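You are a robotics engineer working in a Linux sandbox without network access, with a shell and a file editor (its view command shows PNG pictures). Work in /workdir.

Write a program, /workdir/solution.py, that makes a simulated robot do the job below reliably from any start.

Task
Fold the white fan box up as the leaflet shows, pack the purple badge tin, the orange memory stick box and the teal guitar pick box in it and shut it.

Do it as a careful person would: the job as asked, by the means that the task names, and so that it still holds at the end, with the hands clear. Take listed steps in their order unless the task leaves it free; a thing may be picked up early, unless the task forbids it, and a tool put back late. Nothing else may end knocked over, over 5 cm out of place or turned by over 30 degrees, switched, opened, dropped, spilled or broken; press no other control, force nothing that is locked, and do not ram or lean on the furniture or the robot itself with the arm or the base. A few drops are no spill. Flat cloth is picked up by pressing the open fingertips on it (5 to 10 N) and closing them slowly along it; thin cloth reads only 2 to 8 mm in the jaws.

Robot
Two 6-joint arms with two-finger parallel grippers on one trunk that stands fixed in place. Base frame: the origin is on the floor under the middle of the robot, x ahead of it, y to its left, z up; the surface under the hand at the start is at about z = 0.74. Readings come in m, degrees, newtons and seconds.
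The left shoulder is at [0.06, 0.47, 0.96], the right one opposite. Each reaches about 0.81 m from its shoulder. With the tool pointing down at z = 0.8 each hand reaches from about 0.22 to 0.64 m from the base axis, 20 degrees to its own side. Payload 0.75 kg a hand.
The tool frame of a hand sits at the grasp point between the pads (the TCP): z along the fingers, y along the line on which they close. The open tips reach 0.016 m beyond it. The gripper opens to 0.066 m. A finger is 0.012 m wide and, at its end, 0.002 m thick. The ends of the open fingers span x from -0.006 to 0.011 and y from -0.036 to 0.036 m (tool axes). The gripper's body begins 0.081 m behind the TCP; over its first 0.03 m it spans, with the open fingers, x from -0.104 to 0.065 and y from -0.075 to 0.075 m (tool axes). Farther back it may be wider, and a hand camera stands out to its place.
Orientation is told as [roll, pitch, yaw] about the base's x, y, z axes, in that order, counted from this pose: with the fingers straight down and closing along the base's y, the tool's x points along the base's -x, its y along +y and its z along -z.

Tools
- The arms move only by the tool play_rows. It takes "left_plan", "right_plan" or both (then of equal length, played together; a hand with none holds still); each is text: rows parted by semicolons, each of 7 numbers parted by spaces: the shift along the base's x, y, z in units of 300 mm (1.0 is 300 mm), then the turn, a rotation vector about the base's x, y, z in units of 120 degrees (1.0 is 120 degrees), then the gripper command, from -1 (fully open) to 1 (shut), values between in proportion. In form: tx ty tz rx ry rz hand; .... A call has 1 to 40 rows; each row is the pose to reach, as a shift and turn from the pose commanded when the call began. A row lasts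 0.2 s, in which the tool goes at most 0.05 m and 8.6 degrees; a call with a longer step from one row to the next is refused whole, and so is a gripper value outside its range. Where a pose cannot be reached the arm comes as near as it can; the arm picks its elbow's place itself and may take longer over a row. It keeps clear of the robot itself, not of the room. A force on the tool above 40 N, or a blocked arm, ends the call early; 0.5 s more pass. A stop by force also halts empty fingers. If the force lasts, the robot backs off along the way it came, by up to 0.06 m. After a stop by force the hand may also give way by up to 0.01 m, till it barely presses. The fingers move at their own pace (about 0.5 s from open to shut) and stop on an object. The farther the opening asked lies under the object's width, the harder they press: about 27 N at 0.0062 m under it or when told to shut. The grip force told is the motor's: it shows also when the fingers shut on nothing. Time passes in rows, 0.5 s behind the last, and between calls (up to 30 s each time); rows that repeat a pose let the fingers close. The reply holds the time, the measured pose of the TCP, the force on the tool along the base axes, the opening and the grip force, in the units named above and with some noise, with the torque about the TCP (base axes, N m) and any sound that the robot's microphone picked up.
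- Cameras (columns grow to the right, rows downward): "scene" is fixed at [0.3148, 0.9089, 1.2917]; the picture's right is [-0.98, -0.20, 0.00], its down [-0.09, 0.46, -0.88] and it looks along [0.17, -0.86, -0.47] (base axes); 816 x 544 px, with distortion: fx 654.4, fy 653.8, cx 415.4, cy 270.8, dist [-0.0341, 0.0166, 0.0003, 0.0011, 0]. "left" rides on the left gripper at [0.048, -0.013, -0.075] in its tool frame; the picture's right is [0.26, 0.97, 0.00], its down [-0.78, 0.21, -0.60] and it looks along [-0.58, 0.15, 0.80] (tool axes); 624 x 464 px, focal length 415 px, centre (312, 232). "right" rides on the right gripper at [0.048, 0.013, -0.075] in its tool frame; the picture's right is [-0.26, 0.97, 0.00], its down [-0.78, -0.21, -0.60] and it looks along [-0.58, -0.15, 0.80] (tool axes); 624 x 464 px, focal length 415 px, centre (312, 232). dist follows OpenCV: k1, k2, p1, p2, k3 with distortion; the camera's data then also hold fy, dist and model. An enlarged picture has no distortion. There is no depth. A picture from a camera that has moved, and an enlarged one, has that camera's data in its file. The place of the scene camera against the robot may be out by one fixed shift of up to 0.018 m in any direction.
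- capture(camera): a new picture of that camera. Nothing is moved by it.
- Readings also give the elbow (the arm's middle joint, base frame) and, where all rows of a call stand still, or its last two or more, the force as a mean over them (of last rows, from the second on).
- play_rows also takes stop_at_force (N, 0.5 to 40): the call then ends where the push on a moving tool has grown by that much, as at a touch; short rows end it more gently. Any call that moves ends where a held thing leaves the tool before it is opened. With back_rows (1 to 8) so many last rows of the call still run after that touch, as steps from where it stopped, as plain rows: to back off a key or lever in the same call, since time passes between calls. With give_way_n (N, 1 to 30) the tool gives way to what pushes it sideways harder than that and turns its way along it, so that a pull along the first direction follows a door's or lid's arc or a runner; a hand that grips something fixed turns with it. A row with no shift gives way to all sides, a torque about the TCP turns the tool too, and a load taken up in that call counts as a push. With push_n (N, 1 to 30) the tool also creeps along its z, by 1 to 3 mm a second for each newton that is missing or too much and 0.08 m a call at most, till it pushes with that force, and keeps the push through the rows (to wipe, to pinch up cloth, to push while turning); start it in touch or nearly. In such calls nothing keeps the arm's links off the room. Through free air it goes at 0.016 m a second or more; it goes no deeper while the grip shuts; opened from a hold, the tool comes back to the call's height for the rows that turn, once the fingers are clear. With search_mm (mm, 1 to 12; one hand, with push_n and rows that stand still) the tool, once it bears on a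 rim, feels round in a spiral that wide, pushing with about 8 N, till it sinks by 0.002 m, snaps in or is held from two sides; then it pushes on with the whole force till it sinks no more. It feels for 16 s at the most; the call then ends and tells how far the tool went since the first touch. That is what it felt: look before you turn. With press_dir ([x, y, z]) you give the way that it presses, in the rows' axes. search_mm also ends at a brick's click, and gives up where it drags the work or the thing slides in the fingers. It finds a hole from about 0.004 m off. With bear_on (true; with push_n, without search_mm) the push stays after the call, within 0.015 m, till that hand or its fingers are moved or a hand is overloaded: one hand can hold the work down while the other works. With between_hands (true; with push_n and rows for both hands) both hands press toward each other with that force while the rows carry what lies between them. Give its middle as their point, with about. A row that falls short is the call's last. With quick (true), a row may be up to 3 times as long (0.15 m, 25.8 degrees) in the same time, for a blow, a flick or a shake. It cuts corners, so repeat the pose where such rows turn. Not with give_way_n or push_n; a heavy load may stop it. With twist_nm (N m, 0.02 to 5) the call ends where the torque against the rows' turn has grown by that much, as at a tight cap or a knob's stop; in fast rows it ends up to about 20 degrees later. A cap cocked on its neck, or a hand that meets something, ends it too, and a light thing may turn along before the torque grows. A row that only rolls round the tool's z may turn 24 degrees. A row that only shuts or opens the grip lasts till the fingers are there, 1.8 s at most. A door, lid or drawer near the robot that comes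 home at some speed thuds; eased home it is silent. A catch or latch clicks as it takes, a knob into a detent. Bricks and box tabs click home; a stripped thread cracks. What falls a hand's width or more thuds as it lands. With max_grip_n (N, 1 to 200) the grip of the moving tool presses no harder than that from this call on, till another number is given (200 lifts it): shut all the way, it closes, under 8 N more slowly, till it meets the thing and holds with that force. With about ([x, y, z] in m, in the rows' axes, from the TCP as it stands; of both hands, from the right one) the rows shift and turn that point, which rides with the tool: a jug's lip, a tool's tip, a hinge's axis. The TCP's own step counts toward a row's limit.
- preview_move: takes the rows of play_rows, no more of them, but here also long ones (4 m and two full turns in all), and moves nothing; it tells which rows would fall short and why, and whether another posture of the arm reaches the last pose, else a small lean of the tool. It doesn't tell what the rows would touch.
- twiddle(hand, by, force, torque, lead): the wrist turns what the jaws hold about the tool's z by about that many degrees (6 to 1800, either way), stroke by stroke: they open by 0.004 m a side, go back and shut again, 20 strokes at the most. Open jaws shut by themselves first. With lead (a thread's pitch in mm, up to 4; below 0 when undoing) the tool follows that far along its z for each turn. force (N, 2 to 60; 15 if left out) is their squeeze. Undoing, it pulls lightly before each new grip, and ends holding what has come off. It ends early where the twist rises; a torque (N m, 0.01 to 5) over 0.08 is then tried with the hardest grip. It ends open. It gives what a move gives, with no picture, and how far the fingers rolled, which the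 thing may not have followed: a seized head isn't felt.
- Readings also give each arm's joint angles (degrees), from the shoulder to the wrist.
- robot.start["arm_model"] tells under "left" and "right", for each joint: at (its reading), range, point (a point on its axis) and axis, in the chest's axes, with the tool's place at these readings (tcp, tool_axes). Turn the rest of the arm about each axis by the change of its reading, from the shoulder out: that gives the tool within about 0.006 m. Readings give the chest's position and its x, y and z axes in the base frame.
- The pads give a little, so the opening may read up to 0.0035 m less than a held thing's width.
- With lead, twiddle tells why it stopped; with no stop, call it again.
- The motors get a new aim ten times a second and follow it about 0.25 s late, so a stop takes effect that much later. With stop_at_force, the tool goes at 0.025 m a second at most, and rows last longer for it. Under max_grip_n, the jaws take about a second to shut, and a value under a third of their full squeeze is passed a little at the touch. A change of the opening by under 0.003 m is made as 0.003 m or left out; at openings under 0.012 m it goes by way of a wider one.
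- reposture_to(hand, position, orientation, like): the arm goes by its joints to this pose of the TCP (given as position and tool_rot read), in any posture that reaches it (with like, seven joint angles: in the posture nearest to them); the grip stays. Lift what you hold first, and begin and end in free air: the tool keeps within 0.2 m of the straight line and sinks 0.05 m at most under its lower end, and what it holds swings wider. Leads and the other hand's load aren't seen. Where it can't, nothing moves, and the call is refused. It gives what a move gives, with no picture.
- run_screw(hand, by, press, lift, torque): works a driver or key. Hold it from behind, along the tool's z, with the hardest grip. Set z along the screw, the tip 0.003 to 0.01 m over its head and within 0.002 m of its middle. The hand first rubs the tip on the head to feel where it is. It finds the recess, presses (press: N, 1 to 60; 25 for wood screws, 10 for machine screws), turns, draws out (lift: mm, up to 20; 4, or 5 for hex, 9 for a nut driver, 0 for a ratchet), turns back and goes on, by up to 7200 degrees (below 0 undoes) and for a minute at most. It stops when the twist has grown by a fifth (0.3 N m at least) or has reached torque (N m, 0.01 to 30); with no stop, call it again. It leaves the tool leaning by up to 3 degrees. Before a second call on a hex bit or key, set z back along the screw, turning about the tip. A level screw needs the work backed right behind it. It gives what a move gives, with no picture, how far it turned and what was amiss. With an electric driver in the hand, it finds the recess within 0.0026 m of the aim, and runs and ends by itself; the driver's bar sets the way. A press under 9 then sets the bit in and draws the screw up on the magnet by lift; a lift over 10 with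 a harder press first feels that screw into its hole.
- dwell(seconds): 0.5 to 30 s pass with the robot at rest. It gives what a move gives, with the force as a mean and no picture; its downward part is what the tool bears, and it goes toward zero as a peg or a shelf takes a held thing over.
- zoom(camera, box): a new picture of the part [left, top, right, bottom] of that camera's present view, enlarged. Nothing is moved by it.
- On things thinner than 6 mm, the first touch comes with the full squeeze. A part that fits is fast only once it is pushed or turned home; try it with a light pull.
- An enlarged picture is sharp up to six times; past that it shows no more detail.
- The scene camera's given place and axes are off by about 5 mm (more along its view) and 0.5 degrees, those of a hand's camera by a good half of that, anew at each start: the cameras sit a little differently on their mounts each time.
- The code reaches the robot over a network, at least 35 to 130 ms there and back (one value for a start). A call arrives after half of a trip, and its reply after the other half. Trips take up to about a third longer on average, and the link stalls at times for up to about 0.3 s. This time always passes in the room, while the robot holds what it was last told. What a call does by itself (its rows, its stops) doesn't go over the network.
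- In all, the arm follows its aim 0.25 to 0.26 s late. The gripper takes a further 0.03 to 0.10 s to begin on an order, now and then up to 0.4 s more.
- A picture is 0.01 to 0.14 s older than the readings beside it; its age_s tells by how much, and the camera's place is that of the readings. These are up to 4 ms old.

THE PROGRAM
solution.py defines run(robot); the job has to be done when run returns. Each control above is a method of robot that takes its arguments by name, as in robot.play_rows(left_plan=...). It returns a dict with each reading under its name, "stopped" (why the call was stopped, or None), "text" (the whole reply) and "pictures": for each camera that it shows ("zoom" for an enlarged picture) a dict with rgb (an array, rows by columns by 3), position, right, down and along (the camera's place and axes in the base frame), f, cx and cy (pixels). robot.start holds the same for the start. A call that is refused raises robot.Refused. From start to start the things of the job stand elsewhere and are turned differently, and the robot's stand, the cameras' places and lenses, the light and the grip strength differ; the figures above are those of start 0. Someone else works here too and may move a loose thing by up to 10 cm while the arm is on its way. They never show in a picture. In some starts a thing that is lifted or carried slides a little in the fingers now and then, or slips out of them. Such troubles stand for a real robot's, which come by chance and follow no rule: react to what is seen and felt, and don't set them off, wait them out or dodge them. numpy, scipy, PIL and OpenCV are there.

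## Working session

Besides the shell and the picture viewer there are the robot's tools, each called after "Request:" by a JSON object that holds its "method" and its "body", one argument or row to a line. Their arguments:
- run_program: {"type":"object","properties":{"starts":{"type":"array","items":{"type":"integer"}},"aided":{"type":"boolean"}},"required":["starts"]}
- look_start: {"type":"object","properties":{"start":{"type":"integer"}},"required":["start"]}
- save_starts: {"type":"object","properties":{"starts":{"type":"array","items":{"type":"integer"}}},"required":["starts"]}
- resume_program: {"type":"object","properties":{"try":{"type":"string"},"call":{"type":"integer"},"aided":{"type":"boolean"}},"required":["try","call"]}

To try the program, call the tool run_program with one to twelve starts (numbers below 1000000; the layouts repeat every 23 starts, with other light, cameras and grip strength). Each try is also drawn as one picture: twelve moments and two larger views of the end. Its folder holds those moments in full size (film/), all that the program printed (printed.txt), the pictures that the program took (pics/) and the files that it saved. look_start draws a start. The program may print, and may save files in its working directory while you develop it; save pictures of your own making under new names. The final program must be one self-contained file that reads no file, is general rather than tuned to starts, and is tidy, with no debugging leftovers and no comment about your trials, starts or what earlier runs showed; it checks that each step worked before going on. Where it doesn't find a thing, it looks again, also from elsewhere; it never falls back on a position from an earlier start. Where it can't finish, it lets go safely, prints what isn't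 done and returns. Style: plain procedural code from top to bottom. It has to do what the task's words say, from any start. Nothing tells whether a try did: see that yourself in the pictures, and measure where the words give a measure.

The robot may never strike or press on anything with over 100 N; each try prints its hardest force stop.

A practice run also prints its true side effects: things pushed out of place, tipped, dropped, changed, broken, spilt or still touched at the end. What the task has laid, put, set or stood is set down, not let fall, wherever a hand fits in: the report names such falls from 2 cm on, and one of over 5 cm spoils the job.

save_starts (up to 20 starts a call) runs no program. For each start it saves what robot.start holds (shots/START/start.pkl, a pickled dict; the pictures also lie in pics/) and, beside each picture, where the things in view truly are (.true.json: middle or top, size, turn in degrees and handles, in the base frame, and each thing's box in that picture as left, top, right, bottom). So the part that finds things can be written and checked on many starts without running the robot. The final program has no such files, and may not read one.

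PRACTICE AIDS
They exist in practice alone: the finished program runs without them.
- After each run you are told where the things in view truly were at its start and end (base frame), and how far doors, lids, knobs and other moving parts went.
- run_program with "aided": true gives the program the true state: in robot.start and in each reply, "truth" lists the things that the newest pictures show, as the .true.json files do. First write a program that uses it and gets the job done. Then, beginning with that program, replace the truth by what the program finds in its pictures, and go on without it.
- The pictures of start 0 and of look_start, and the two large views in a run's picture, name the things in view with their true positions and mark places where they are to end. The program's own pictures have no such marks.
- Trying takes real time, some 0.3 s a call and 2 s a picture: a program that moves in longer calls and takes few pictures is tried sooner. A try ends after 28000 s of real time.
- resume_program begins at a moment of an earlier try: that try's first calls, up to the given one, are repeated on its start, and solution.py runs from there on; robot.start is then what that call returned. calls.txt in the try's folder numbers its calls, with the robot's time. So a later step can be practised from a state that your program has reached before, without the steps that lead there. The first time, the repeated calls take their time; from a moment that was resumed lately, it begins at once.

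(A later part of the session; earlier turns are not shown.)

Request:
{"method": "resume_program", "body": {
  "try": "runs/009_start19",
  "call": 38,
  "aided": true
}}

```text
start 19: the program ran to its end; ended at 341 s after 168 calls; force stops 1, the hardest at 43 N; side effects: fan box flap is still touched; picture: runs/024_start19/film.png
truly, at the start (base frame, m): white fan box middle [0.355, 0.093, 0.741], turned -80.0 degrees; purple badge tin middle [0.318, -0.175, 0.758], turned -101.0 degrees; white fan box inside top [0.357, 0.094, 0.743], turned -80.0 degrees; orange memory stick box middle [0.382, -0.223, 0.757], turned -120.0 degrees; teal guitar pick box middle [0.46, -0.239, 0.757], turned -104.0 degrees; white fan box front wall middle [0.265, 0.078, 0.741], turned to -0.0 degrees (shut 90.0, open 0.0); white fan box left side middle [0.337, 0.201, 0.741], turned to 0.0 degrees (shut 90.0, open 0.0); white fan box back wall middle [0.446, 0.109, 0.741], turned to -0.0 degrees (shut 90.0, open 0.0); white fan box wall top middle [0.239, 0.074, 0.741], turned to -0.0 degrees (shut 90.0, open 0.0); white fan box left front ear middle [0.244, 0.185, 0.741], turned to -0.0 degrees (shut 90.0, open 0.0); white fan box right side middle [0.373, -0.014, 0.741], turned to 0.0 degrees (shut 90.0, open 0.0); white fan box inner wall middle [0.214, 0.069, 0.741], turned to -0.0 degrees (shut 90.0, open 0.0); white fan box left back ear middle [0.427, 0.216, 0.741], turned to 0.0 degrees (shut 90.0, open 0.0); brown goods board middle [0.386, -0.214, 0.744], turned -113.0 degrees; white fan box right front ear middle [0.28, -0.03, 0.741], turned to -0.0 degrees (shut 90.0, open 0.0); white fan box right back ear middle [0.463, 0.001, 0.741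], turned to 0.0 degrees (shut 90.0, open 0.0)
truly, at the end (base frame, m): white fan box middle [0.404, 0.391, 0.742], turned 171.0 degrees; purple badge tin middle [0.318, -0.175, 0.758], turned -101.0 degrees; white fan box inside top [0.404, 0.389, 0.743], turned 171.0 degrees; orange memory stick box middle [0.382, -0.223, 0.757], turned -120.0 degrees; teal guitar pick box middle [0.46, -0.239, 0.757], turned -104.0 degrees; white fan box lid flap middle [0.362, 0.134, 0.741], turned to -0.1 degrees (shut 90.0, open 0.0); white fan box left back ear middle [0.46, 0.311, 0.77], turned to 81.4 degrees (shut 90.0, open 0.0); white fan box lid middle [0.375, 0.215, 0.742], turned to 0.0 degrees (shut 90.0, open 0.0); white fan box left side middle [0.496, 0.376, 0.763], turned to 75.2 degrees (shut 90.0, open 0.0); white fan box back wall middle [0.39, 0.3, 0.742], turned to -0.1 degrees (shut 90.0, open 0.0); white fan box right lid wing middle [0.277, 0.228, 0.742], turned to 0.1 degrees (shut 90.0, open 0.0); white fan box left lid wing middle [0.473, 0.196, 0.742], turned to 0.0 degrees (shut 90.0, open 0.0); white fan box left front ear middle [0.48, 0.449, 0.77], turned to 81.4 degrees (shut 90.0, open 0.0); white fan box right back ear middle [0.283, 0.318, 0.749], turned to 0.0 degrees (shut 90.0, open 0.0); white fan box front wall middle [0.419, 0.481, 0.742], turned to 0.2 degrees (shut 90.0, open 0.0); white fan box right side middle [0.298, 0.408, 0.749], turned to 18.9 degrees (shut 90.0, open 0.0)
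truly, parts that move: white fan box front wall turns from 90 (shut) to 0 (open) degrees: -0 at the start, -0 to 0.2 on the way, 0.2 at the end; white fan box left side turns from 90 (shut) to 0 (open) degrees: 0 at the start, 0 to 144.1 on the way, 75.2 at the end; white fan box back wall turns from 90 (shut) to 0 (open) degrees: -0 at the start, -0.4 to 0.3 on the way, -0.1 at the end; white fan box wall top turns from 90 (shut) to 0 (open) degrees: -0 at the start, -0 to -0 on the way, 0 at the end; white fan box left front ear turns from 90 (shut) to 0 (open) degrees: -0 at the start, -13.7 to 154.2 on the way, 81.4 at the end; white fan box right side turns from 90 (shut) to 0 (open) degrees: 0 at the start, 0 to 46.1 on the way, 18.9 at the end; white fan box inner wall turns from 90 (shut) to 0 (open) degrees: -0 at the start, -0 to -0 on the way, -0 at the end; white fan box left back ear turns from 90 (shut) to 0 (open) degrees: 0 at the start, -13.8 to 154.6 on the way, 81.4 at the end
slid t89 box 403 312 -100 | tip [-31 -0 3] err [0 -2 0] F [5 4 6] gap 66/0N
pinch 0>55 rm25 an13 t105 box 404 307 -100 sL=44 | tip [-83 1 5] err [-2 -0 -1] F [-8 -9 28] gap 46/9N
ENDED ['in row 9 (left hand): the held thing left the tool; the commanded p']
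pinch 20>72 rm25 an16 t120 box 403 298 -100 sL=57 | tip [-88 2 5] err [0 0 0] F [3 2 4] gap 40/0N
pinch 29>124 rm25 an19 t136 box 405 293 -99 sL=127 | tip [-75 0 4] err [-3 -1 -1] F [-9 -7 31] gap 10/0N
pinch 65>140 rm25 an39 t151 box 406 292 -99 sL=144 feL=-14 beL=-14 | tip [-50 2 5] err [-3 -0 -0] F [-8 -6 30] gap 21/11N
ENDED ['in row 2 (left hand): the force on the tool passed its limit at 43 ']
pinch 0>55 rm23 an13 t170 box 410 258 -96 sL=74 beL=-4 | tip [78 -1 5] err [-3 -2 -3] F [1 -5 28] gap 42/0N
pinch 0>54 rm23 an13 t188 box 412 261 -96 | tip [78 -2 5] err [-1 -2 -2] F [1 -5 29] gap 45/0N
pinch 0>55 rm23 an13 t206 box 413 265 -97 | tip [76 3 5] err [-3 -1 -2] F [1 -6 30] gap 45/0N
pinch 0>55 rm24 an13 t224 box 415 269 -98 sR=3 | tip [79 -0 5] err [-1 -3 -2] F [1 -4 27] gap 42/0N
pinch 3>57 rm24 an13 t243 box 417 276 -98 sR=46 | tip [83 -0 5] err [0 -2 -1] F [8 -2 23] gap 45/4N
gripped room 25 t253 box 417 276 -99 sL=90 sR=19 feL=-4 | tip [-86 0 17] err [2 1 -1] F [-0 -2 -2] gap 2/12N
carried t259 box 402 383 170 sL=75 | tip [-94 -2 74] err [2 -1 -4] F [-0 1 -5] gap 35/0N
SAVED s1 call 170
hold room 7 t268 box 405 391 170 | tip [-3 266 13] err [-2 -7 10] F [-2 -4 24] gap 28/0N
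ear front_earL room 25 t273 box 404 391 171 sL=84 | tip [-92 -98 28] err [2 -0 -1] F [8 1 2] gap 2/33N
 turned t281 box 404 391 171 sL=82 feL=154 | tip [-76 -36 30] err [2 -3 -1] F [9 -2 5] gap 2/33N
now t285 box 404 391 171 sL=74 feL=82
ear front_earR room 15 t292 box 404 391 171 | tip [89 -104 28] err [0 0 -1] F [-3 -1 -5] gap 0/25N
 turned t299 box 404 391 171 | tip [75 -30 30] err [0 -0 -0] F [-5 -1 -3] gap 0/25N
now t303 box 404 391 171 
ear back_earR room 16 t310 box 404 391 171 | tip [90 103 27] err [1 -1 -1] F [1 -1 -5] gap 0/26N
 turned t318 box 404 391 171 | tip [74 30 29] err [-1 -1 -1] F [-6 2 -3] gap 0/26N
now t322 box 404 391 171 
ear back_earL room 25 t329 box 404 391 171 sL=84 | tip [-92 99 25] err [-0 0 -3] F [-8 2 0] gap 2/33N
 turned t336 box 404 391 171 sL=82 beL=155 | tip [-75 33 28] err [2 -1 -3] F [8 -1 2] gap 2/33N
now t341 box 404 391 171 sL=75 beL=81
SAVED state call 206
```

```bash
cd /workdir && head -c -1900 $(ls -d runs/* | tail -1)/printed.txt
```

```text
slid t89 box 403 312 -100 | tip [-31 -0 3] err [0 -2 0] F [5 4 6] gap 66/0N
pinch 0>55 rm25 an13 t105 box 404 307 -100 sL=44 | tip [-83 1 5] err [-2 -0 -1] F [-8 -9 28] gap 46/9N
ENDED ['in row 9 (left hand): the held thing left the tool; the commanded p']
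pinch 20>72 rm25 an16 t120 box 403 298 -100 sL=57 | tip [-88 2 5] err [0 0 0] F [3 2 4] gap 40/0N
pinch 29>124 rm25 an19 t136 box 405 293 -99 sL=127 | tip [-75 0 4] err [-3 -1 -1] F [-9 -7 31] gap 10/0N
pinch 65>140
```

```bash
cd /workdir && ls && wc -l src/* dev/*.py && cat src/a_arm.py
```

```text
dev
pics
runs
shots
solution.py
src
start0
  345 src/a_arm.py
  322 src/b_card.py
   36 src/c_cal.py
  177 src/d_fold.py
   64 src/z_dev.py
   45 dev/ba.py
   55 dev/ba2.py
  104 dev/base.py
    7 dev/build.py
  176 dev/card.py
   21 dev/e1.py
   12 dev/e10.py
   19 dev/e2.py
   20 dev/e3.py
   16 dev/e4.py
   18 dev/e5.py
   21 dev/e6.py
    7 dev/e7.py
    8 dev/e8.py
   12 dev/e9.py
   19 dev/fr.py
   14 dev/fr2.py
    8 dev/lib.py
   15 dev/m1.py
    3 dev/m2.py
    8 dev/m3.py
   14 dev/m4.py
   14 dev/mont.py
  101 dev/old_fold.py
   18 dev/t1.py
   13 dev/t2.py
   18 dev/t3.py
   14 dev/t4.py
   16 dev/t5.py
    4 dev/t6.py
    9 dev/t7.py
   22 dev/t8.py
   29 dev/t9.py
 1824 total
import numpy as np
import cv2
from scipy.spatial.transform import Rotation

UP = np.array([0.0, 0.0, 1.0])
DOWN = np.diag([-1.0, 1.0, -1.0])
HANDS = ('left', 'right')
TABLE = 0.74
OPEN = 0.066
TIP = 0.016
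JOINTS = [0, 1, 3, 4, 5, 6]
SOFTNESS = np.array([.9, .26, .25, 1.0, .9, 4.0])  # degrees that each joint gives under 1 N m
STATE = {}
ARM = {h: {} for h in HANDS}


class Stuck(Exception):
    """A step could not be done."""


# ---------------------------------------------------------------- poses

def sin(deg):
    return np.sin(np.radians(deg))


def cos(deg):
    return np.cos(np.radians(deg))


def unit(v):
    return np.asarray(v, float) / np.linalg.norm(v)


def exp(w):
    return cv2.Rodrigues(np.asarray(w, float))[0]


def log(R):
    return Rotation.from_matrix(R).as_rotvec()


def rot(axis, deg):
    return exp(unit(axis) * np.radians(deg))


def pose(p=(0, 0, 0), R=np.eye(3)):
    T = np.eye(4)
    T[:3, :3], T[:3, 3] = R, p
    return T


def inv(T):
    return pose(-T[:3, :3].T @ T[:3, 3], T[:3, :3].T)


def apply(T, X):
    return np.asarray(X, float) @ T[:3, :3].T + T[:3, 3]


def turn_about(point, axis, deg):
    R = rot(axis, deg)
    return pose(np.asarray(point, float) - R @ point, R)


def between(A, B, t):
    return pose(A[:3, 3] + (B[:3, 3] - A[:3, 3]) * t, exp(log(B[:3, :3] @ A[:3, :3].T) * t) @ A[:3, :3])


def apart(A, B):
    """Distance and angle in degrees between two poses."""
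    return np.linalg.norm(A[:3, 3] - B[:3, 3]), np.degrees(np.linalg.norm(log(A[:3, :3] @ B[:3, :3].T)))


def axes(z, y):
    """Tool orientation with the fingers along z, closing along y."""
    z = unit(z)
    y = unit(np.asarray(y, float) - z * np.dot(y, z))
    return np.column_stack([np.cross(y, z), y, z])


# ---------------------------------------------------------------- arms

def chain(h, q):
    """Tool pose, Jacobian and joint places for joint angles q."""
    m = ARM[h]
    T, turns, points = m['chest'], [], []
    for axis, point, angle in zip(m['axis'], m['point'], q - m['at']):
        turns.append(T[:3, :3] @ axis)
        points.append(T[:3, :3] @ point + T[:3, 3])
        R = exp(axis * np.radians(angle))
        T = T @ pose(point - R @ point, R)
    T = T @ m['tool']
    turns, points = np.array(turns), np.array(points)
    return T, np.vstack([np.cross(turns, T[:3, 3] - points).T, turns.T]), points


def fk(h, q):
    return chain(h, q)[0]


def ik(h, T, q):
    """Joint angles near q for tool pose T, or None."""
    q = np.array(q, float)
    for _ in range(40):
        F, J, _ = chain(h, q)
        e = np.r_[T[:3, 3] - F[:3, 3], cv2.Rodrigues(T[:3, :3] @ F[:3, :3].T)[0].ravel()]
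        if np.abs(e).max() < 2e-5:
            return q
        d = np.degrees(np.linalg.solve(J.T @ J + 1e-6 * np.eye(6), J.T @ e))
        q += d * min(1, 25 / np.abs(d).max())
    return None


def joint_room(h, q):
    """Degrees left to the nearest joint limit or singular posture; below 0 if q is not usable."""
    if q is None:
        return -99.0
    low, high = ARM[h]['range'].T
    return min((q - low - 6).min(), (high - 6 - q).min(), q[2] - 22, 158 - q[2], abs(q[4]) - 8)


def postures(h, T):
    """The usable elbow-up joint angles for tool pose T."""
    found = []
    wrist = T[:3, 3] - .2 * T[:3, 2] - apply(ARM[h]['chest'], ARM[h]['point'][1])
    if not .12 < np.linalg.norm(wrist) < .59:
        return found
    waist = np.degrees(np.arctan2(wrist[1], wrist[0])) * ARM[h]['axis'][0][2]
    for roll in (-90, 90):
        q = ik(h, T, [waist, 25, 90, 0, 60, roll])
        if q is not None:
            break
    if q is not None:
        for flip in (q, q * [1, 1, 1, 1, -1, 1] + [0, 0, 0, 180, 0, 180]):
            flip = (flip + 180) % 360 - 180
            if joint_room(h, flip) > 0:
                found.append(flip)
    return found


def weight_torque(h, q):
    T, J, points = chain(h, q)
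    masses = ((1, .8, (points[1] + points[2]) / 2), (2, .6, (points[2] + points[4]) / 2), (4, .9, points[4] + .08 * T[:3, 2]),
              (5, .1, points[4] + .09 * T[:3, 2] - .07 * T[:3, 0]))
    return np.array([sum(np.cross(c - points[j], -9.81 * m * UP) @ J[3:, j] for k, m, c in masses if k >= j) for j in range(6)])


def servo_error(h, q):
    """Per joint, in degrees: how far it sags under the arm's weight, and how far friction makes it trail."""
    g = weight_torque(h, q)
    return g * [0, -.11, -.11, .3, -.15, -4], np.array([.18, .27 + .07 * abs(g[1]), .38, .18, .22, .15])


def read_pose(h):
    r = STATE['reply']
    return pose(r[h + '_position'], Rotation.from_euler('xyz', r[h + '_tool_rot'], degrees=True).as_matrix() @ DOWN)


def read_joints(h):
    q = np.array(STATE['reply'][h + '_joint angles'])[JOINTS]
    fine = ik(h, read_pose(h), q)
    return q if fine is None or np.abs(fine - q).max() > .5 else fine


def joints(h):
    return read_joints(h) + ARM[h]['offset']


def tool(h):
    return fk(h, joints(h))


def aim(h):
    return fk(h, ARM[h]['q'])


def force(h):
    return np.array(STATE['reply'].get(h + '_mean force', STATE['reply'][h + '_ft_force']))


def opening(h):
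    return STATE['reply'][h + '_finger_gap']


def set_up(robot):
    start = robot.start
    STATE.update(robot=robot, reply=start)
    for h in HANDS:
        m = start['arm_model'][h]
        ARM[h].update({k: np.array(m[k], float)[JOINTS] for k in ('at', 'range', 'point', 'axis')})
        ARM[h].update(chest=pose(start['chest position'], np.array(start['chest axes']).T), offset=np.zeros(6), gap=OPEN,
                      tool=pose(m['tcp'], exp(log(np.array(m['tool_axes']).T))), push=np.zeros(3))
        ARM[h]['axis'] /= np.linalg.norm(ARM[h]['axis'], axis=1)[:, None]
        ARM[h]['q'] = read_joints(h)
        ARM[h]['sent'] = fk(h, ARM[h]['q'] + servo_error(h, ARM[h]['q'])[0])


def send(plans, **options):
    """Play rows given as commanded poses and openings. False if the call ended early."""
    rows = {}
    for h, plan in plans.items():
        last = ARM[h]['sent']
        rows[h + '_plan'] = ';'.join(' '.join('%.6f' % x for x in np.r_[
            (T[:3, 3] - last[:3, 3]) / .3, np.degrees(log(T[:3, :3] @ last[:3, :3].T)) / 120,
            np.clip(1 - 2 * gap / OPEN, -1, 1)]) for T, gap in plan)
    reply = STATE['reply'] = STATE['robot'].play_rows(**rows, **options)
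    ended = bool(reply['stopped']) or 'out of reach' in reply['text']
    for h, plan in plans.items():
        ARM[h]['sent'], ARM[h]['gap'] = plan[-1]
        if ended:
            ARM[h].update(sent=read_pose(h), q=joints(h), push=np.zeros(3), lost=True)
    if ended:  # DEV
        print('ENDED', [l[8:75] for l in reply['text'].split('\n') if 'stopped' in l or 'reach' in l])  # DEV
    return not ended


def play(plans, push=(0, 0, 0), **options):
    """Take the hands through lists of (true joint angles, opening), making up for sag and friction. With push the
    commands lie so far beyond that the fingertips press with that force on what they touch."""
    count = max(len(p) for p in plans.values())
    commands = {}
    for h, plan in plans.items():
        before, way, commands[h] = joints(h), np.zeros(6), []
        for i, (q, gap) in enumerate(plan + plan[-1:] * (count - len(plan))):
            if np.abs(q - before).max() > 1e-3:
                way = np.clip((q - before) / .06, -1, 1)
            sag, friction = servo_error(h, q)
            T, J, _ = chain(h, q)
            load = ARM[h]['push'] + (push - ARM[h]['push']) * min((i + 1) / min(count, 3), 1)
            give = SOFTNESS * (J.T @ np.r_[load, np.cross(T[:3, 2] * TIP, load)])
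            commands[h].append((fk(h, q - ARM[h]['offset'] + sag + way * friction + give), gap))
            before = q
        ARM[h].update(q=before, push=np.array(push, float))
    limit = 2.9 if options.get('quick') else .97
    rows = {h: [] for h in plans}
    for i in range(count):
        last = {h: rows[h][-1][0] if rows[h] else ARM[h]['sent'] for h in plans}
        n = max(int(max(np.divide(apart(last[h], commands[h][i][0]), (.05, 8.6))) / limit) + 1 for h in plans)
        for h in plans:
            rows[h] += [(between(last[h], commands[h][i][0], (k + 1) / n), commands[h][i][1]) for k in range(n)]
    total = len(next(iter(rows.values())))
    return all(send({h: r[k:k + 40] for h, r in rows.items()}, **options) for k in range(0, total, 40))


def line(h, poses, gap=None, step=.03, turn=6.5, start=None):
    """A plan along straight lines through these tool poses."""
    q = ARM[h]['q'] if start is None else start
    A, plan = fk(h, q), []
    for B in poses:
        n = int(max(np.divide(apart(A, B), (step, turn))) + .999) or 1
        for i in range(n):
            q = ik(h, between(A, B, (i + 1) / n), q)
            if joint_room(h, q) < -4:
                raise Stuck('the %s arm does not reach' % h)
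            plan.append((q, ARM[h]['gap'] if gap is None else gap))
        A = B
    return plan


def swing(h, goal, gap=None, start=None):
    """A plan straight through joint space."""
    q = ARM[h]['q'] if start is None else start
    way = [fk(h, q + (goal - q) * t) for t in np.linspace(0, 1, 9)]
    n = int(8 * max(max(np.divide(apart(A, B), (.04, 8))) for A, B in zip(way, way[1:]))) + 1
    return [(q + (goal - q) * (i + 1) / n, ARM[h]['gap'] if gap is None else gap) for i in range(n)]


def move(h, poses, gap=None, step=.03, turn=6.5, **options):
    return play({h: line(h, poses, gap, step, turn)}, **options)


def grip(h, gap, **options):
    return send({h: [(ARM[h]['sent'], gap)]}, **options)


def settle(h, tolerance=.0007, tries=3):
    """Nudge the command until the hand is where it is meant to be."""
    for _ in range(tries):
        off = ARM[h]['q'] - joints(h)
        if np.linalg.norm(apply(aim(h), TIP * UP) - apply(tool(h), TIP * UP)) < tolerance and np.abs(off).max() < .6:
            return
        sag, friction = servo_error(h, ARM[h]['q'])
        rest = read_joints(h) + sag
        lead = ik(h, ARM[h]['sent'], rest) - rest
        way = np.sign(off) * (np.abs(off) > .04)
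        lead = np.where(way == 0, lead, way * np.maximum(way * lead, .85 * friction) + off)
        send({h: [(fk(h, rest + lead), ARM[h]['gap'])]})


def resync(h):
    """Make the commanded pose known again by giving it outright, in free air."""
    q = read_joints(h)
    T = fk(h, q + servo_error(h, q)[0])
    turn = Rotation.from_matrix(T[:3, :3] @ DOWN).as_euler('xyz', degrees=True)
    STATE['reply'] = STATE['robot'].reposture_to(hand=h, position=T[:3, 3].tolist(), orientation=turn.tolist(),
                                                 like=STATE['reply'][h + '_joint angles'])
    ARM[h].update(sent=T, q=joints(h), lost=False)


def lifted(T, height):
    return pose(height * UP) @ T


def lowest(h, q):
    """Height of the hand's lowest part over the table."""
    return np.vstack(arm_bodies(h, q, ARM[h]['gap'])[:6])[:, 2].min() - TABLE


def room_along(h, q, poses):
    """The least joint room on the way through these poses, less something for wide swings of the wrist."""
    try:
        way = np.array([q] + [p for p, _ in line(h, poses, step=.04, turn=10, start=q)])
    except Stuck:
        return -99.0
    return min(min(joint_room(h, p) for p in way), 25) - max(np.abs(np.diff(way, axis=0)).max(initial=0) - 20, 0)


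def choose(h, options):
    """Of several lists of poses, the one that the arm follows best: its index, first joint angles and room."""
    rated = [(room_along(h, q, poses[1:]), -np.abs(q - ARM[h]['q']).max(), i, q)
             for i, poses in enumerate(options) for q in postures(h, poses[0])]
    if not rated or max(r[0] for r in rated) < -3:
        raise Stuck('the %s arm does not reach' % h)
    room, _, i, q = max(rated, key=lambda r: r[0] + r[1] / 30)
    return i, q, room


def travel(h, goal, gap=None, clear=.1):
    """Go to these joint angles over the top of the work."""
    for extra in (0, .04, .08, .12, .16, .2):
        ends = [ik(h, lifted(fk(h, q), max(clear + extra - lowest(h, q), 0)), q) for q in (ARM[h]['q'], goal)]
        if ends[0] is not None and ends[1] is not None and min(
                lowest(h, ends[0] + (ends[1] - ends[0]) * t) for t in np.linspace(0, 1, 12)) > clear - .015:
            break
    else:
        raise Stuck('the %s arm finds no way' % h)
    plan = line(h, [fk(h, ends[0])], step=.04) + swing(h, ends[1], gap, ends[0])
    if ARM[h].get('lost'):
        play({h: plan})
        resync(h)
        plan = []
    play({h: plan + line(h, [fk(h, goal)], gap, start=ends[1])})
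```

```bash
cd /workdir && cat src/b_card.py src/c_cal.py
```

```text
# ---------------------------------------------------------------- the box as a model
# Box frame: origin on the table under the middle of the floor panel, u to the box's right,
# v towards the lid, z up. Outlines are those of the flat blank, in mm.
THICK = 0.003
DIM = {'side':131.7,'sv': 66.4, 'eu0': 89.5, 'eu1': 129.8, 'fe': 124.6, 'fc': 104.2, 'ec': 119.8, 'be': 118.1, 'bc': 98.0, 'wall': 86.9, 'top': 83.9, 'iw': 81.0, 'iv': 164.3, 'lid': 82.8, 'lv': 242.3, 'wu': 119.2, 'w0': 119.9, 'w1': 159.7, 'w2': 221.0, 'w3': 235.1, 'wa': 122.4, 'wb': 91.8, 'wc': 133.2, 'wd': 103.8, 't0': 77.4, 't1': 65.7, 'tv': 278.7}


def make_panels(d):
    """name: (parent, hinge point, hinge axis, outline, indices of the outline's creased sides)"""
    def both(pts):
        return pts + [(-u, v) for u, v in pts[::-1]]
    panels = {
        'floor': (None, (0, 0), (1, 0), both([(86.5, -69), (86.5, 69)]), (0, 1, 2, 3)),
        'front': ('floor', (0, -69), (-1, 0), both([(d['wall'], -114), (d['wall'], -69)]), (1, 3)),
        'top': ('front', (0, -114), (-1, 0), both([(d['top'], -121), (d['top'], -114)]), (1, 3)),
        'inner': ('top', (0, -121), (-1, 0), both([(d['iw'], -d['iv']), (d['top'], -121)]), (1,)),
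        'back': ('floor', (0, 69), (1, 0), both([(d['wall'], 69), (d['wall'], 114.2)]), (1, 3)),
        'lid': ('back', (0, 114.2), (1, 0), both([(d['lid'], 114.2), (d['lid'], d['lv'])]), (0, 1, 2, 3)),
        'tuck': ('lid', (0, d['lv']), (1, 0), both([(d['t0'], d['lv']), (d['t1'], d['tv'])]), (3,))}
    for name, s in (('L', -1), ('R', 1)):
        def flip(pts):
            return [(s * u, v) for u, v in pts]
        panels['side' + name] = ('floor', (s * 86.5, 0), (0, -s), flip(
            [(86.5, -d['sv']), (d['side'], -d['sv']), (d['side'], d['sv']), (86.5, d['sv'])]), (0, 2, 3))
        panels['front_ear' + name] = ('side' + name, (0, -65.8), (-1, 0), flip(
            [(d['eu0'], -d['fe']), (d['ec'], -d['fe']), (d['eu1'], -d['fc']), (d['eu1'], -65.8), (d['eu0'], -65.8)]), (3,))
        panels['back_ear' + name] = ('side' + name, (0, 65.8), (1, 0), flip(
            [(d['eu0'], d['be']), (d['ec'], d['be']), (d['eu1'], d['bc']), (d['eu1'], 65.8), (d['eu0'], 65.8)]), (3,))
        panels['wing' + name] = ('lid', (s * 82.3, 0), (0, -s), flip(
            [(d['lid'], d['w0']), (d['wb'], d['wa']), (d['wd'], d['wc']), (d['wu'], d['w1']), (d['wu'], d['w2']),
             (d['lid'], d['w3'])]), (5,))
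    return panels


PANELS = make_panels(DIM)


def panel_poses(angles):
    """Pose of every panel (flat coordinates to box frame) for these crease angles."""
    out = {}
    for name, (parent, point, axis, _, _) in PANELS.items():
        p = np.r_[np.array(point) / 1000, THICK / 2]
        R = rot(np.r_[axis, 0], angles.get(name, 0.0))
        out[name] = (out[parent] if parent else np.eye(4)) @ pose(p - R @ p, R)
    return out


def prism(outline):
    """Half-spaces (n, c) with n.x <= c of a panel: its cut sides, then its upper and lower face."""
    a = np.array(outline, float) / 1000
    e = np.roll(a, -1, 0) - a
    n = np.column_stack([e[:, 1], -e[:, 0]]) / np.linalg.norm(e, axis=1)[:, None]
    n *= np.sign(((a - a.mean(0)) * n).sum(1))[:, None]
    return (np.vstack([np.column_stack([n, 0 * n[:, 0]]), UP, -UP]), np.r_[(n * a).sum(1), THICK, 0.0])


def cast(eye, rays, normals, offsets):
    """Where rays enter a convex body: distance (inf for a miss) and index of the face."""
    along = rays @ normals.T
    with np.errstate(divide='ignore', invalid='ignore'):
        t = (offsets - normals @ eye) / along
    enter = np.where(along < 0, t, -np.inf)
    near, far = enter.max(1), np.where(along > 0, t, np.inf).min(1)
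    return np.where((near < far) & (near > 0), near, np.inf), enter.argmax(1)


def finger_points(gap, s):
    """Corners of one finger in the tool frame; s is the side it is on."""
    rings = ((.016, .0065, 0, .002), (-.034, .025, .004, .024), (-.049, .030, .006, .028), (-.085, .022, .007, .028))
    return np.array([(x * w + .0025 - .002 * s, s * (gap / 2 + y), z) for z, w, y0, y1 in rings for x in (-1, 1) for y in (y0, y1)])


def camera_pose(pic):
    return pose(pic['position'], exp(log(np.column_stack([pic['right'], pic['down'], pic['along']]))))


def project(pic, C, X):
    """Pixels and depths of points X for a camera at pose C."""
    q = (X - C[:3, 3]) @ C[:3, :3]
    z = np.maximum(q[:, 2], 1e-4)
    return np.column_stack([q[:, 0] / z * pic['f'] + pic['cx'], q[:, 1] / z * pic['f'] + pic['cy']]), q[:, 2]


def pixel_rays(pic, C, px):
    return np.column_stack([(px[:, 0] - pic['cx']) / pic['f'], (px[:, 1] - pic['cy']) / pic['f'], np.ones(len(px))]) @ C[:3, :3].T


def edge_samples(spacing=.004):
    """Points along the panels' rims on both faces: panel, point, direction, side index, face height."""
    out = []
    for i, (_, _, _, outline, _) in enumerate(PANELS.values()):
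        a = np.array(outline, float) / 1000
        for k in range(len(a)):
            e = a[(k + 1) % len(a)] - a[k]
            n = max(1, int(np.linalg.norm(e) / spacing))
            for t in (np.arange(n) + .5) / n:
                out += [np.r_[i, a[k] + e * t, z, e / np.linalg.norm(e), 0, k] for z in (0, THICK)]
    return np.array(out)


def what_is_seen(poses, eye, rays):
    """For each ray the depth, the panel hit (-1: none) and whether it is hit on a cut side."""
    depth, panel, cut = np.full(len(rays), np.inf), np.full(len(rays), -1), np.zeros(len(rays), bool)
    for i, (name, (_, _, _, outline, creases)) in enumerate(PANELS.items()):
        T = poses[name]
        t, face = cast(T[:3, :3].T @ (eye - T[:3, 3]), rays @ T[:3, :3], *prism(outline))
        nearer = t < depth
        depth[nearer], panel[nearer] = t[nearer], i
        cut[nearer] = ((face < len(outline)) & ~np.isin(face, creases))[nearer]
    return depth, panel, cut


def visible_edges(pic, C, angles, samples):
    """The model's rim points that show as card against a cut edge (kind 0) or against the table (kind 1)."""
    poses = panel_poses(angles)
    T = np.array(list(poses.values()))[samples[:, 0].astype(int)]
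    X = np.einsum('nij,nj->ni', T[:, :3, :3], samples[:, 1:4]) + T[:, :3, 3]
    px, z = project(pic, C, X)
    tangent = project(pic, C, X + 1e-4 * np.einsum('nij,nj->ni', T[:, :3, :3], samples[:, 4:7]))[0] - px
    normal = tangent[:, ::-1] * [1, -1] / (np.linalg.norm(tangent, axis=1)[:, None] + 1e-12)
    h, w = pic['rgb'].shape[:2]
    keep = (z > .02) & (px[:, 0] > 3) & (px[:, 0] < w - 4) & (px[:, 1] > 3) & (px[:, 1] < h - 4)
    samples, X, px, z, normal = samples[keep], X[keep], px[keep], z[keep], normal[keep]
    da, pa, ca = what_is_seen(poses, C[:3, 3], pixel_rays(pic, C, px + 1.3 * normal))
    db, pb, cb = what_is_seen(poses, C[:3, 3], pixel_rays(pic, C, px - 1.3 * normal))
    white_a, white_b = (pa >= 0) & ~ca, (pb >= 0) & ~cb
    own = ((pa == samples[:, 0]) | (pb == samples[:, 0])) & (np.minimum(da, db) > z - .004)
    edge = what_is_seen(poses, C[:3, 3], pixel_rays(pic, C, px))[0] > z - .0012
    keep = own & edge & (white_a != white_b)
    normal[white_a] *= -1
    kind = np.where(ca | cb, 0, 1)
    return samples[keep], normal[keep], kind[keep]


def channels(pic):
    """Log brightness and greenness of a picture, kept with it."""
    if 'channels' not in pic:
        rgb = cv2.GaussianBlur(pic['rgb'].astype(np.float32), (0, 0), .7)
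        pic['channels'] = np.log(rgb.mean(2) + 25), np.log(rgb[..., 1] + 12) - np.log(rgb[..., 0] + 12)
    return pic['channels']


def profiles(image, px, normal, reach):
    s = np.arange(-reach, reach + .01, .5)
    at = (px[:, None] + s[None, :, None] * normal[:, None]).astype(np.float32)
    return cv2.remap(image, at[..., 0], at[..., 1], cv2.INTER_LINEAR, borderMode=cv2.BORDER_REPLICATE), s


def edge_response(pic, px, normal, kind, reach):
    """How much each place along the normals looks like the expected edge (0 to about 1)."""
    light, green = channels(pic)
    l, s = profiles(light, px, normal, reach + 2)
    g, _ = profiles(green, px, normal, reach + 2)
    hidden, _ = profiles(pic['hidden'], px, normal, reach + 2)
    dark, greener = l[:, :-8] - l[:, 8:], g[:, 8:] - g[:, :-8]
    fine = np.where(kind[:, None] == 0, l[:, 3:-5] - l[:, 5:-3], (g[:, 5:-3] - g[:, 3:-5]) * 2 + .5 * (l[:, 3:-5] - l[:, 5:-3]))
    strength = np.where(kind[:, None] == 0, dark / .7, np.maximum(greener / .2, (dark - .5) / .7))
    strength = np.clip(strength, 0, 1) * (hidden[:, 4:-4] < .01) * np.clip((pic['table_green'] - g[:, :-8]) / .1, 0, 1)
    return strength, fine, s[4:-4]


def find_edges(pic, px, normal, kind, reach):
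    """Offset along each normal of the best edge nearby, and its strength."""
    strength, fine, s = edge_response(pic, px, normal, kind, reach)
    peak = np.zeros(fine.shape, bool)
    peak[:, 1:-1] = (fine[:, 1:-1] >= fine[:, :-2]) & (fine[:, 1:-1] > fine[:, 2:])
    score = strength * peak * np.exp(-.5 * (s / (.8 * reach)) ** 2) * np.sqrt(np.clip(fine / .3, 0, 1))
    k = np.clip(score.argmax(1), 1, len(s) - 2)
    i = np.arange(len(k))
    a, b, c = fine[i, k - 1], fine[i, k], fine[i, k + 1]
    return s[k] + .25 * np.clip((a - c) / np.minimum(a - 2 * b + c, -1e-6), -1, 1), strength[i, k] * (score[i, k] > .05)


def model_points(samples, angles):
    T = np.array(list(panel_poses(angles).values()))[samples[:, 0].astype(int)]
    return np.einsum('nij,nj->ni', T[:, :3, :3], samples[:, 1:4]) + T[:, :3, 3]


# ---------------------------------------------------------------- fitting the model to pictures

BOX = {'pose': None, 'angles': {}}
SAMPLES = edge_samples()
SEEN = {'scene': np.zeros(6), 'left': np.zeros(6), 'right': np.zeros(6)}


def shifted(x):
    return pose(x[:3], exp(x[3:]))


def hide_body(mask, pic, C, points):
    """Mark the convex hull of these points, as far as it lies ahead of the camera."""
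    local = apply(inv(C), points)
    ahead, behind = local[local[:, 2] > .01], local[local[:, 2] <= .01]
    if len(ahead) and len(behind):
        t = (ahead[:, None, 2] - .01) / (ahead[:, None, 2] - behind[None, :, 2])
        ahead = np.vstack([ahead, (ahead[:, None] + t[..., None] * (behind[None] - ahead[:, None])).reshape(-1, 3)])
    if len(ahead) > 2:
        cv2.fillConvexPoly(mask, cv2.convexHull(project(pic, np.eye(4), ahead)[0].astype(np.int32)), 1)


def corners(x, y, z):
    return np.array([(a, b, c) for a in x for b in y for c in z], float)


def arm_bodies(h, q, gap):
    """The arm as clouds of points whose hulls cover it: two fingers, then the rest."""
    T, _, points = chain(h, q)
    hand = [finger_points(gap, -1), finger_points(gap, 1), corners((-.03, .03), (-.075, .075), (-.11, -.081)),
            corners((.03, .067), (-.027, .027), (-.105, -.07)), corners((-.106, 0), (-.025, .025), (-.15, -.1)),
            corners((-.035, .035), (-.03, .03), (-.22, -.1))]
    cube = corners(*[(-.03, .03)] * 3)
    return [apply(T, b) for b in hand] + [np.vstack([points[a] + cube, points[b] + cube]) for a, b in ((4, 2), (2, 0))]


def view_pose(view, offset=None, mount=None):
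    """Where the camera of a picture truly was."""
    cam = view['camera']
    mount = SEEN[cam] if mount is None else mount
    if cam == 'scene':
        return camera_pose(view) @ shifted(mount)
    return fk(cam, view['q'] + (ARM[cam]['offset'] if offset is None else offset)) @ view['mount'] @ shifted(mount)


def as_view(pic, cam):
    """A picture with what is needed to place it, and with the robot's own parts marked."""
    view = dict(pic, camera=cam, table_green=.15)
    if cam != 'scene':
        view['q'] = read_joints(cam)
        view['mount'] = inv(fk(cam, view['q'])) @ camera_pose(pic)
    C, mask = view_pose(view), np.zeros(pic['rgb'].shape[:2], np.uint8)
    for h in HANDS:
        for body in arm_bodies(h, joints(h), opening(h))[:2 if h == cam else None]:
            hide_body(mask, view, C, body)
    black = (cv2.GaussianBlur(pic['rgb'].max(2), (0, 0), 1) < 70).astype(np.uint8)
    black = cv2.morphologyEx(black, cv2.MORPH_OPEN, np.ones((17, 17), np.uint8)) & cv2.dilate(mask, np.ones((61, 61), np.uint8))
    view['hidden'] = cv2.dilate(mask | black, np.ones((13, 13), np.uint8)).astype(np.float32)
    VIEWS.append((view, dict(BOX['angles']), BOX['pose'], STATE['reply'].get('truth')))  # DEV
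    return view


def look(cam):
    return as_view(STATE['robot'].capture(camera=cam)['pictures'][cam], cam)


def look_from_afar(centre, radius):
    """An enlarged picture of the scene camera around a point."""
    pic = STATE['robot'].start['pictures']['scene'] if 'scene' not in STATE else STATE['scene']
    (at,), (depth,) = project(pic, camera_pose(pic) @ shifted(SEEN['scene']), np.array([centre]))
    size = np.array(pic['rgb'].shape[1::-1])
    half = np.minimum(np.array([1, size[1] / size[0]]) * max(radius / depth * pic['f'], size[0] / 12), size / 2)
    at = np.clip(at, half, size - half)
    box = [int(x) for x in np.r_[at - half, at + half]]
    return as_view(STATE['robot'].zoom(camera='scene', box=box)['pictures']['zoom'], 'scene')


def fit(views, spread, reaches):
    """Fit the box to the edges in these pictures. spread names what may change, and by about how much:
    'box' (6 numbers), creases (degrees), a camera's mount or an arm's joint offsets. Returns the share of
    each panel's expected edge points that was found, and how many were expected."""
    blocks, sigma = {}, []
    slack = [.0007] * 3 + [.0025] * 3
    for key, s in list(spread.items()) + [(i, slack) for i in range(len(views))]:
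        s = np.atleast_1d(s)
        blocks[key] = np.arange(len(sigma), len(sigma) + len(s))
        sigma += list(s)
    sigma = np.array(sigma, float)
    x = np.zeros(len(sigma))

    def part(x, key, size=6):
        return x[blocks[key]] if key in blocks else np.zeros(size)

    def angles_of(x):
        return {name: BOX['angles'].get(name, 0.0) + part(x, name, 1)[0] for name in PANELS}

    def eye(x, i):
        cam = views[i]['camera']
        offset = None if cam == 'scene' else ARM[cam]['offset'] + part(x, cam + ' joints')
        C = view_pose(views[i], offset, SEEN[cam] + part(x, cam))
        return inv(BOX['pose'] @ shifted(part(x, 'box'))) @ C @ shifted(part(x, i))

    creases = [k for k in blocks if k in PANELS]
    for reach in reaches:
        H, g = np.eye(len(x)), -x / sigma
        found, wanted = np.zeros(len(PANELS)), np.zeros(len(PANELS))
        angles = angles_of(x)
        for i, view in enumerate(views):
            C = eye(x, i)
            samples, normal, kind = visible_edges(view, C, angles, SAMPLES)
            X = model_points(samples, angles)
            px, depth = project(view, C, X)
            free = view['hidden'][px[:, 1].astype(int), px[:, 0].astype(int)] == 0
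            if free.sum() < 3:
                continue
            samples, normal, kind, X, px, depth = (a[free] for a in (samples, normal, kind, X, px, depth))
            per_mm = view['f'] / depth / 1000
            search = np.clip(reach * np.median(per_mm), 2.5, 70)
            d, strength = find_edges(view, px, normal, kind, np.round(search))
            np.add.at(wanted, samples[:, 0].astype(int), 1)
            np.add.at(found, samples[:, 0].astype(int), (strength > .4) & (np.abs(d) < np.maximum(1.5, per_mm)))
            J = np.zeros((len(d), len(x)))
            for key in [k for k in ('box', view['camera'], view['camera'] + ' joints', i) if k in blocks] + creases:
                for j in blocks[key]:
                    y = x.copy()
                    y[j] += sigma[j] * 1e-3
                    moved = project(view, C, model_points(samples, angles_of(y))) if key in PANELS else project(view, eye(y, i), X)
                    J[:, j] = ((moved[0] - px) * normal).sum(1) * 1e3
            weight = (strength > .4) / (1 + (4 * d / search) ** 2) / (search / 2) ** 2
            H += J.T @ (J * weight[:, None])
            g += J.T @ (weight * d)
        x += sigma * np.linalg.solve(H, g)
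    BOX['angles'] = angles_of(x)
    BOX['pose'] = BOX['pose'] @ shifted(part(x, 'box'))
    for cam in SEEN:
        SEEN[cam] = SEEN[cam] + part(x, cam)
    for h in HANDS:
        ARM[h]['offset'] = ARM[h]['offset'] + part(x, h + ' joints')
        ARM[h]['q'] = ARM[h]['q'] + part(x, h + ' joints')
    doubt = sigma * np.sqrt(np.diag(np.linalg.inv(H)))
    return dict(share=found.sum() / max(wanted.sum(), 1), found=dict(zip(PANELS, found)), wanted=dict(zip(PANELS, wanted)),
                doubt={key: doubt[j] for key, j in blocks.items()})


ON_TABLE = np.array([1, 1, .01, .002, .002, 6])
JOINT_DOUBT = [.8, .8, .8, 2.5, 1.5, 2.0]
MOUNT_DOUBT = [.003] * 3 + [.005] * 3


def viewing_posture(h, target, distance, tilt, heading, spin):
    """Joint angles with which the hand's camera looks at a point from this far, tilted towards a heading."""
    R = rot([-sin(heading), cos(heading), 0], -tilt) @ rot(UP, spin) @ DOWN
    ray = unit([-.45, .1 if h == 'left' else -.1, .9])
    T = pose(target - R @ (np.array([.048, 0, -.075]) + ray * distance), R)
    found = [q for q in postures(h, T) if q[4] > 0 and abs(q[3]) < 80]
    return found[0] if found and T[2, 3] > TABLE + .09 else None


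def calibrate(h, count=8):
    """Look at the flat blank from several postures and work out the arm's joint offsets and its camera's place."""
    rng = np.random.default_rng(1)
    options = []
    for _ in range(400):
        target = apply(BOX['pose'], [rng.uniform(-.06, .06), rng.uniform(-.08, .12), 0])
        q = viewing_posture(h, target, rng.uniform(.2, .36), rng.uniform(0, 45), rng.uniform(0, 360), rng.uniform(-150, 150))
        if q is not None and unit(target - apply(fk(h, q), [.048, 0, -.075]))[2] < -.6 and joint_room(h, q) > 6:
            options.append(q)
    chosen = [min(options, key=lambda q: np.abs(q - ARM[h]['q']).sum())]
    while len(chosen) < count:
        chosen.append(max(options, key=lambda q: min(np.linalg.norm((q - c) * [2, 1, 1, 1.5, 1.5, .7]) for c in chosen)))
    views, first = [], (ARM[h]['offset'], SEEN[h])
    while chosen:
        q = chosen.pop(int(np.argmin([np.abs(c - ARM[h]['q']).max() for c in chosen])))
        play({h: swing(h, q)})
        views.append(look(h))
    r = fit(views, {'box': ON_TABLE * .004, h + ' joints': JOINT_DOUBT, h: MOUNT_DOUBT}, (25, 18, 12, 8, 5, 3, 2, 1.5, 1, 1))
    print(h, r['share'], ARM[h]['offset'], r['doubt'][h + ' joints'], SEEN[h] * 1000, r['doubt'][h] * 1000)  # DEV
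    return views
```

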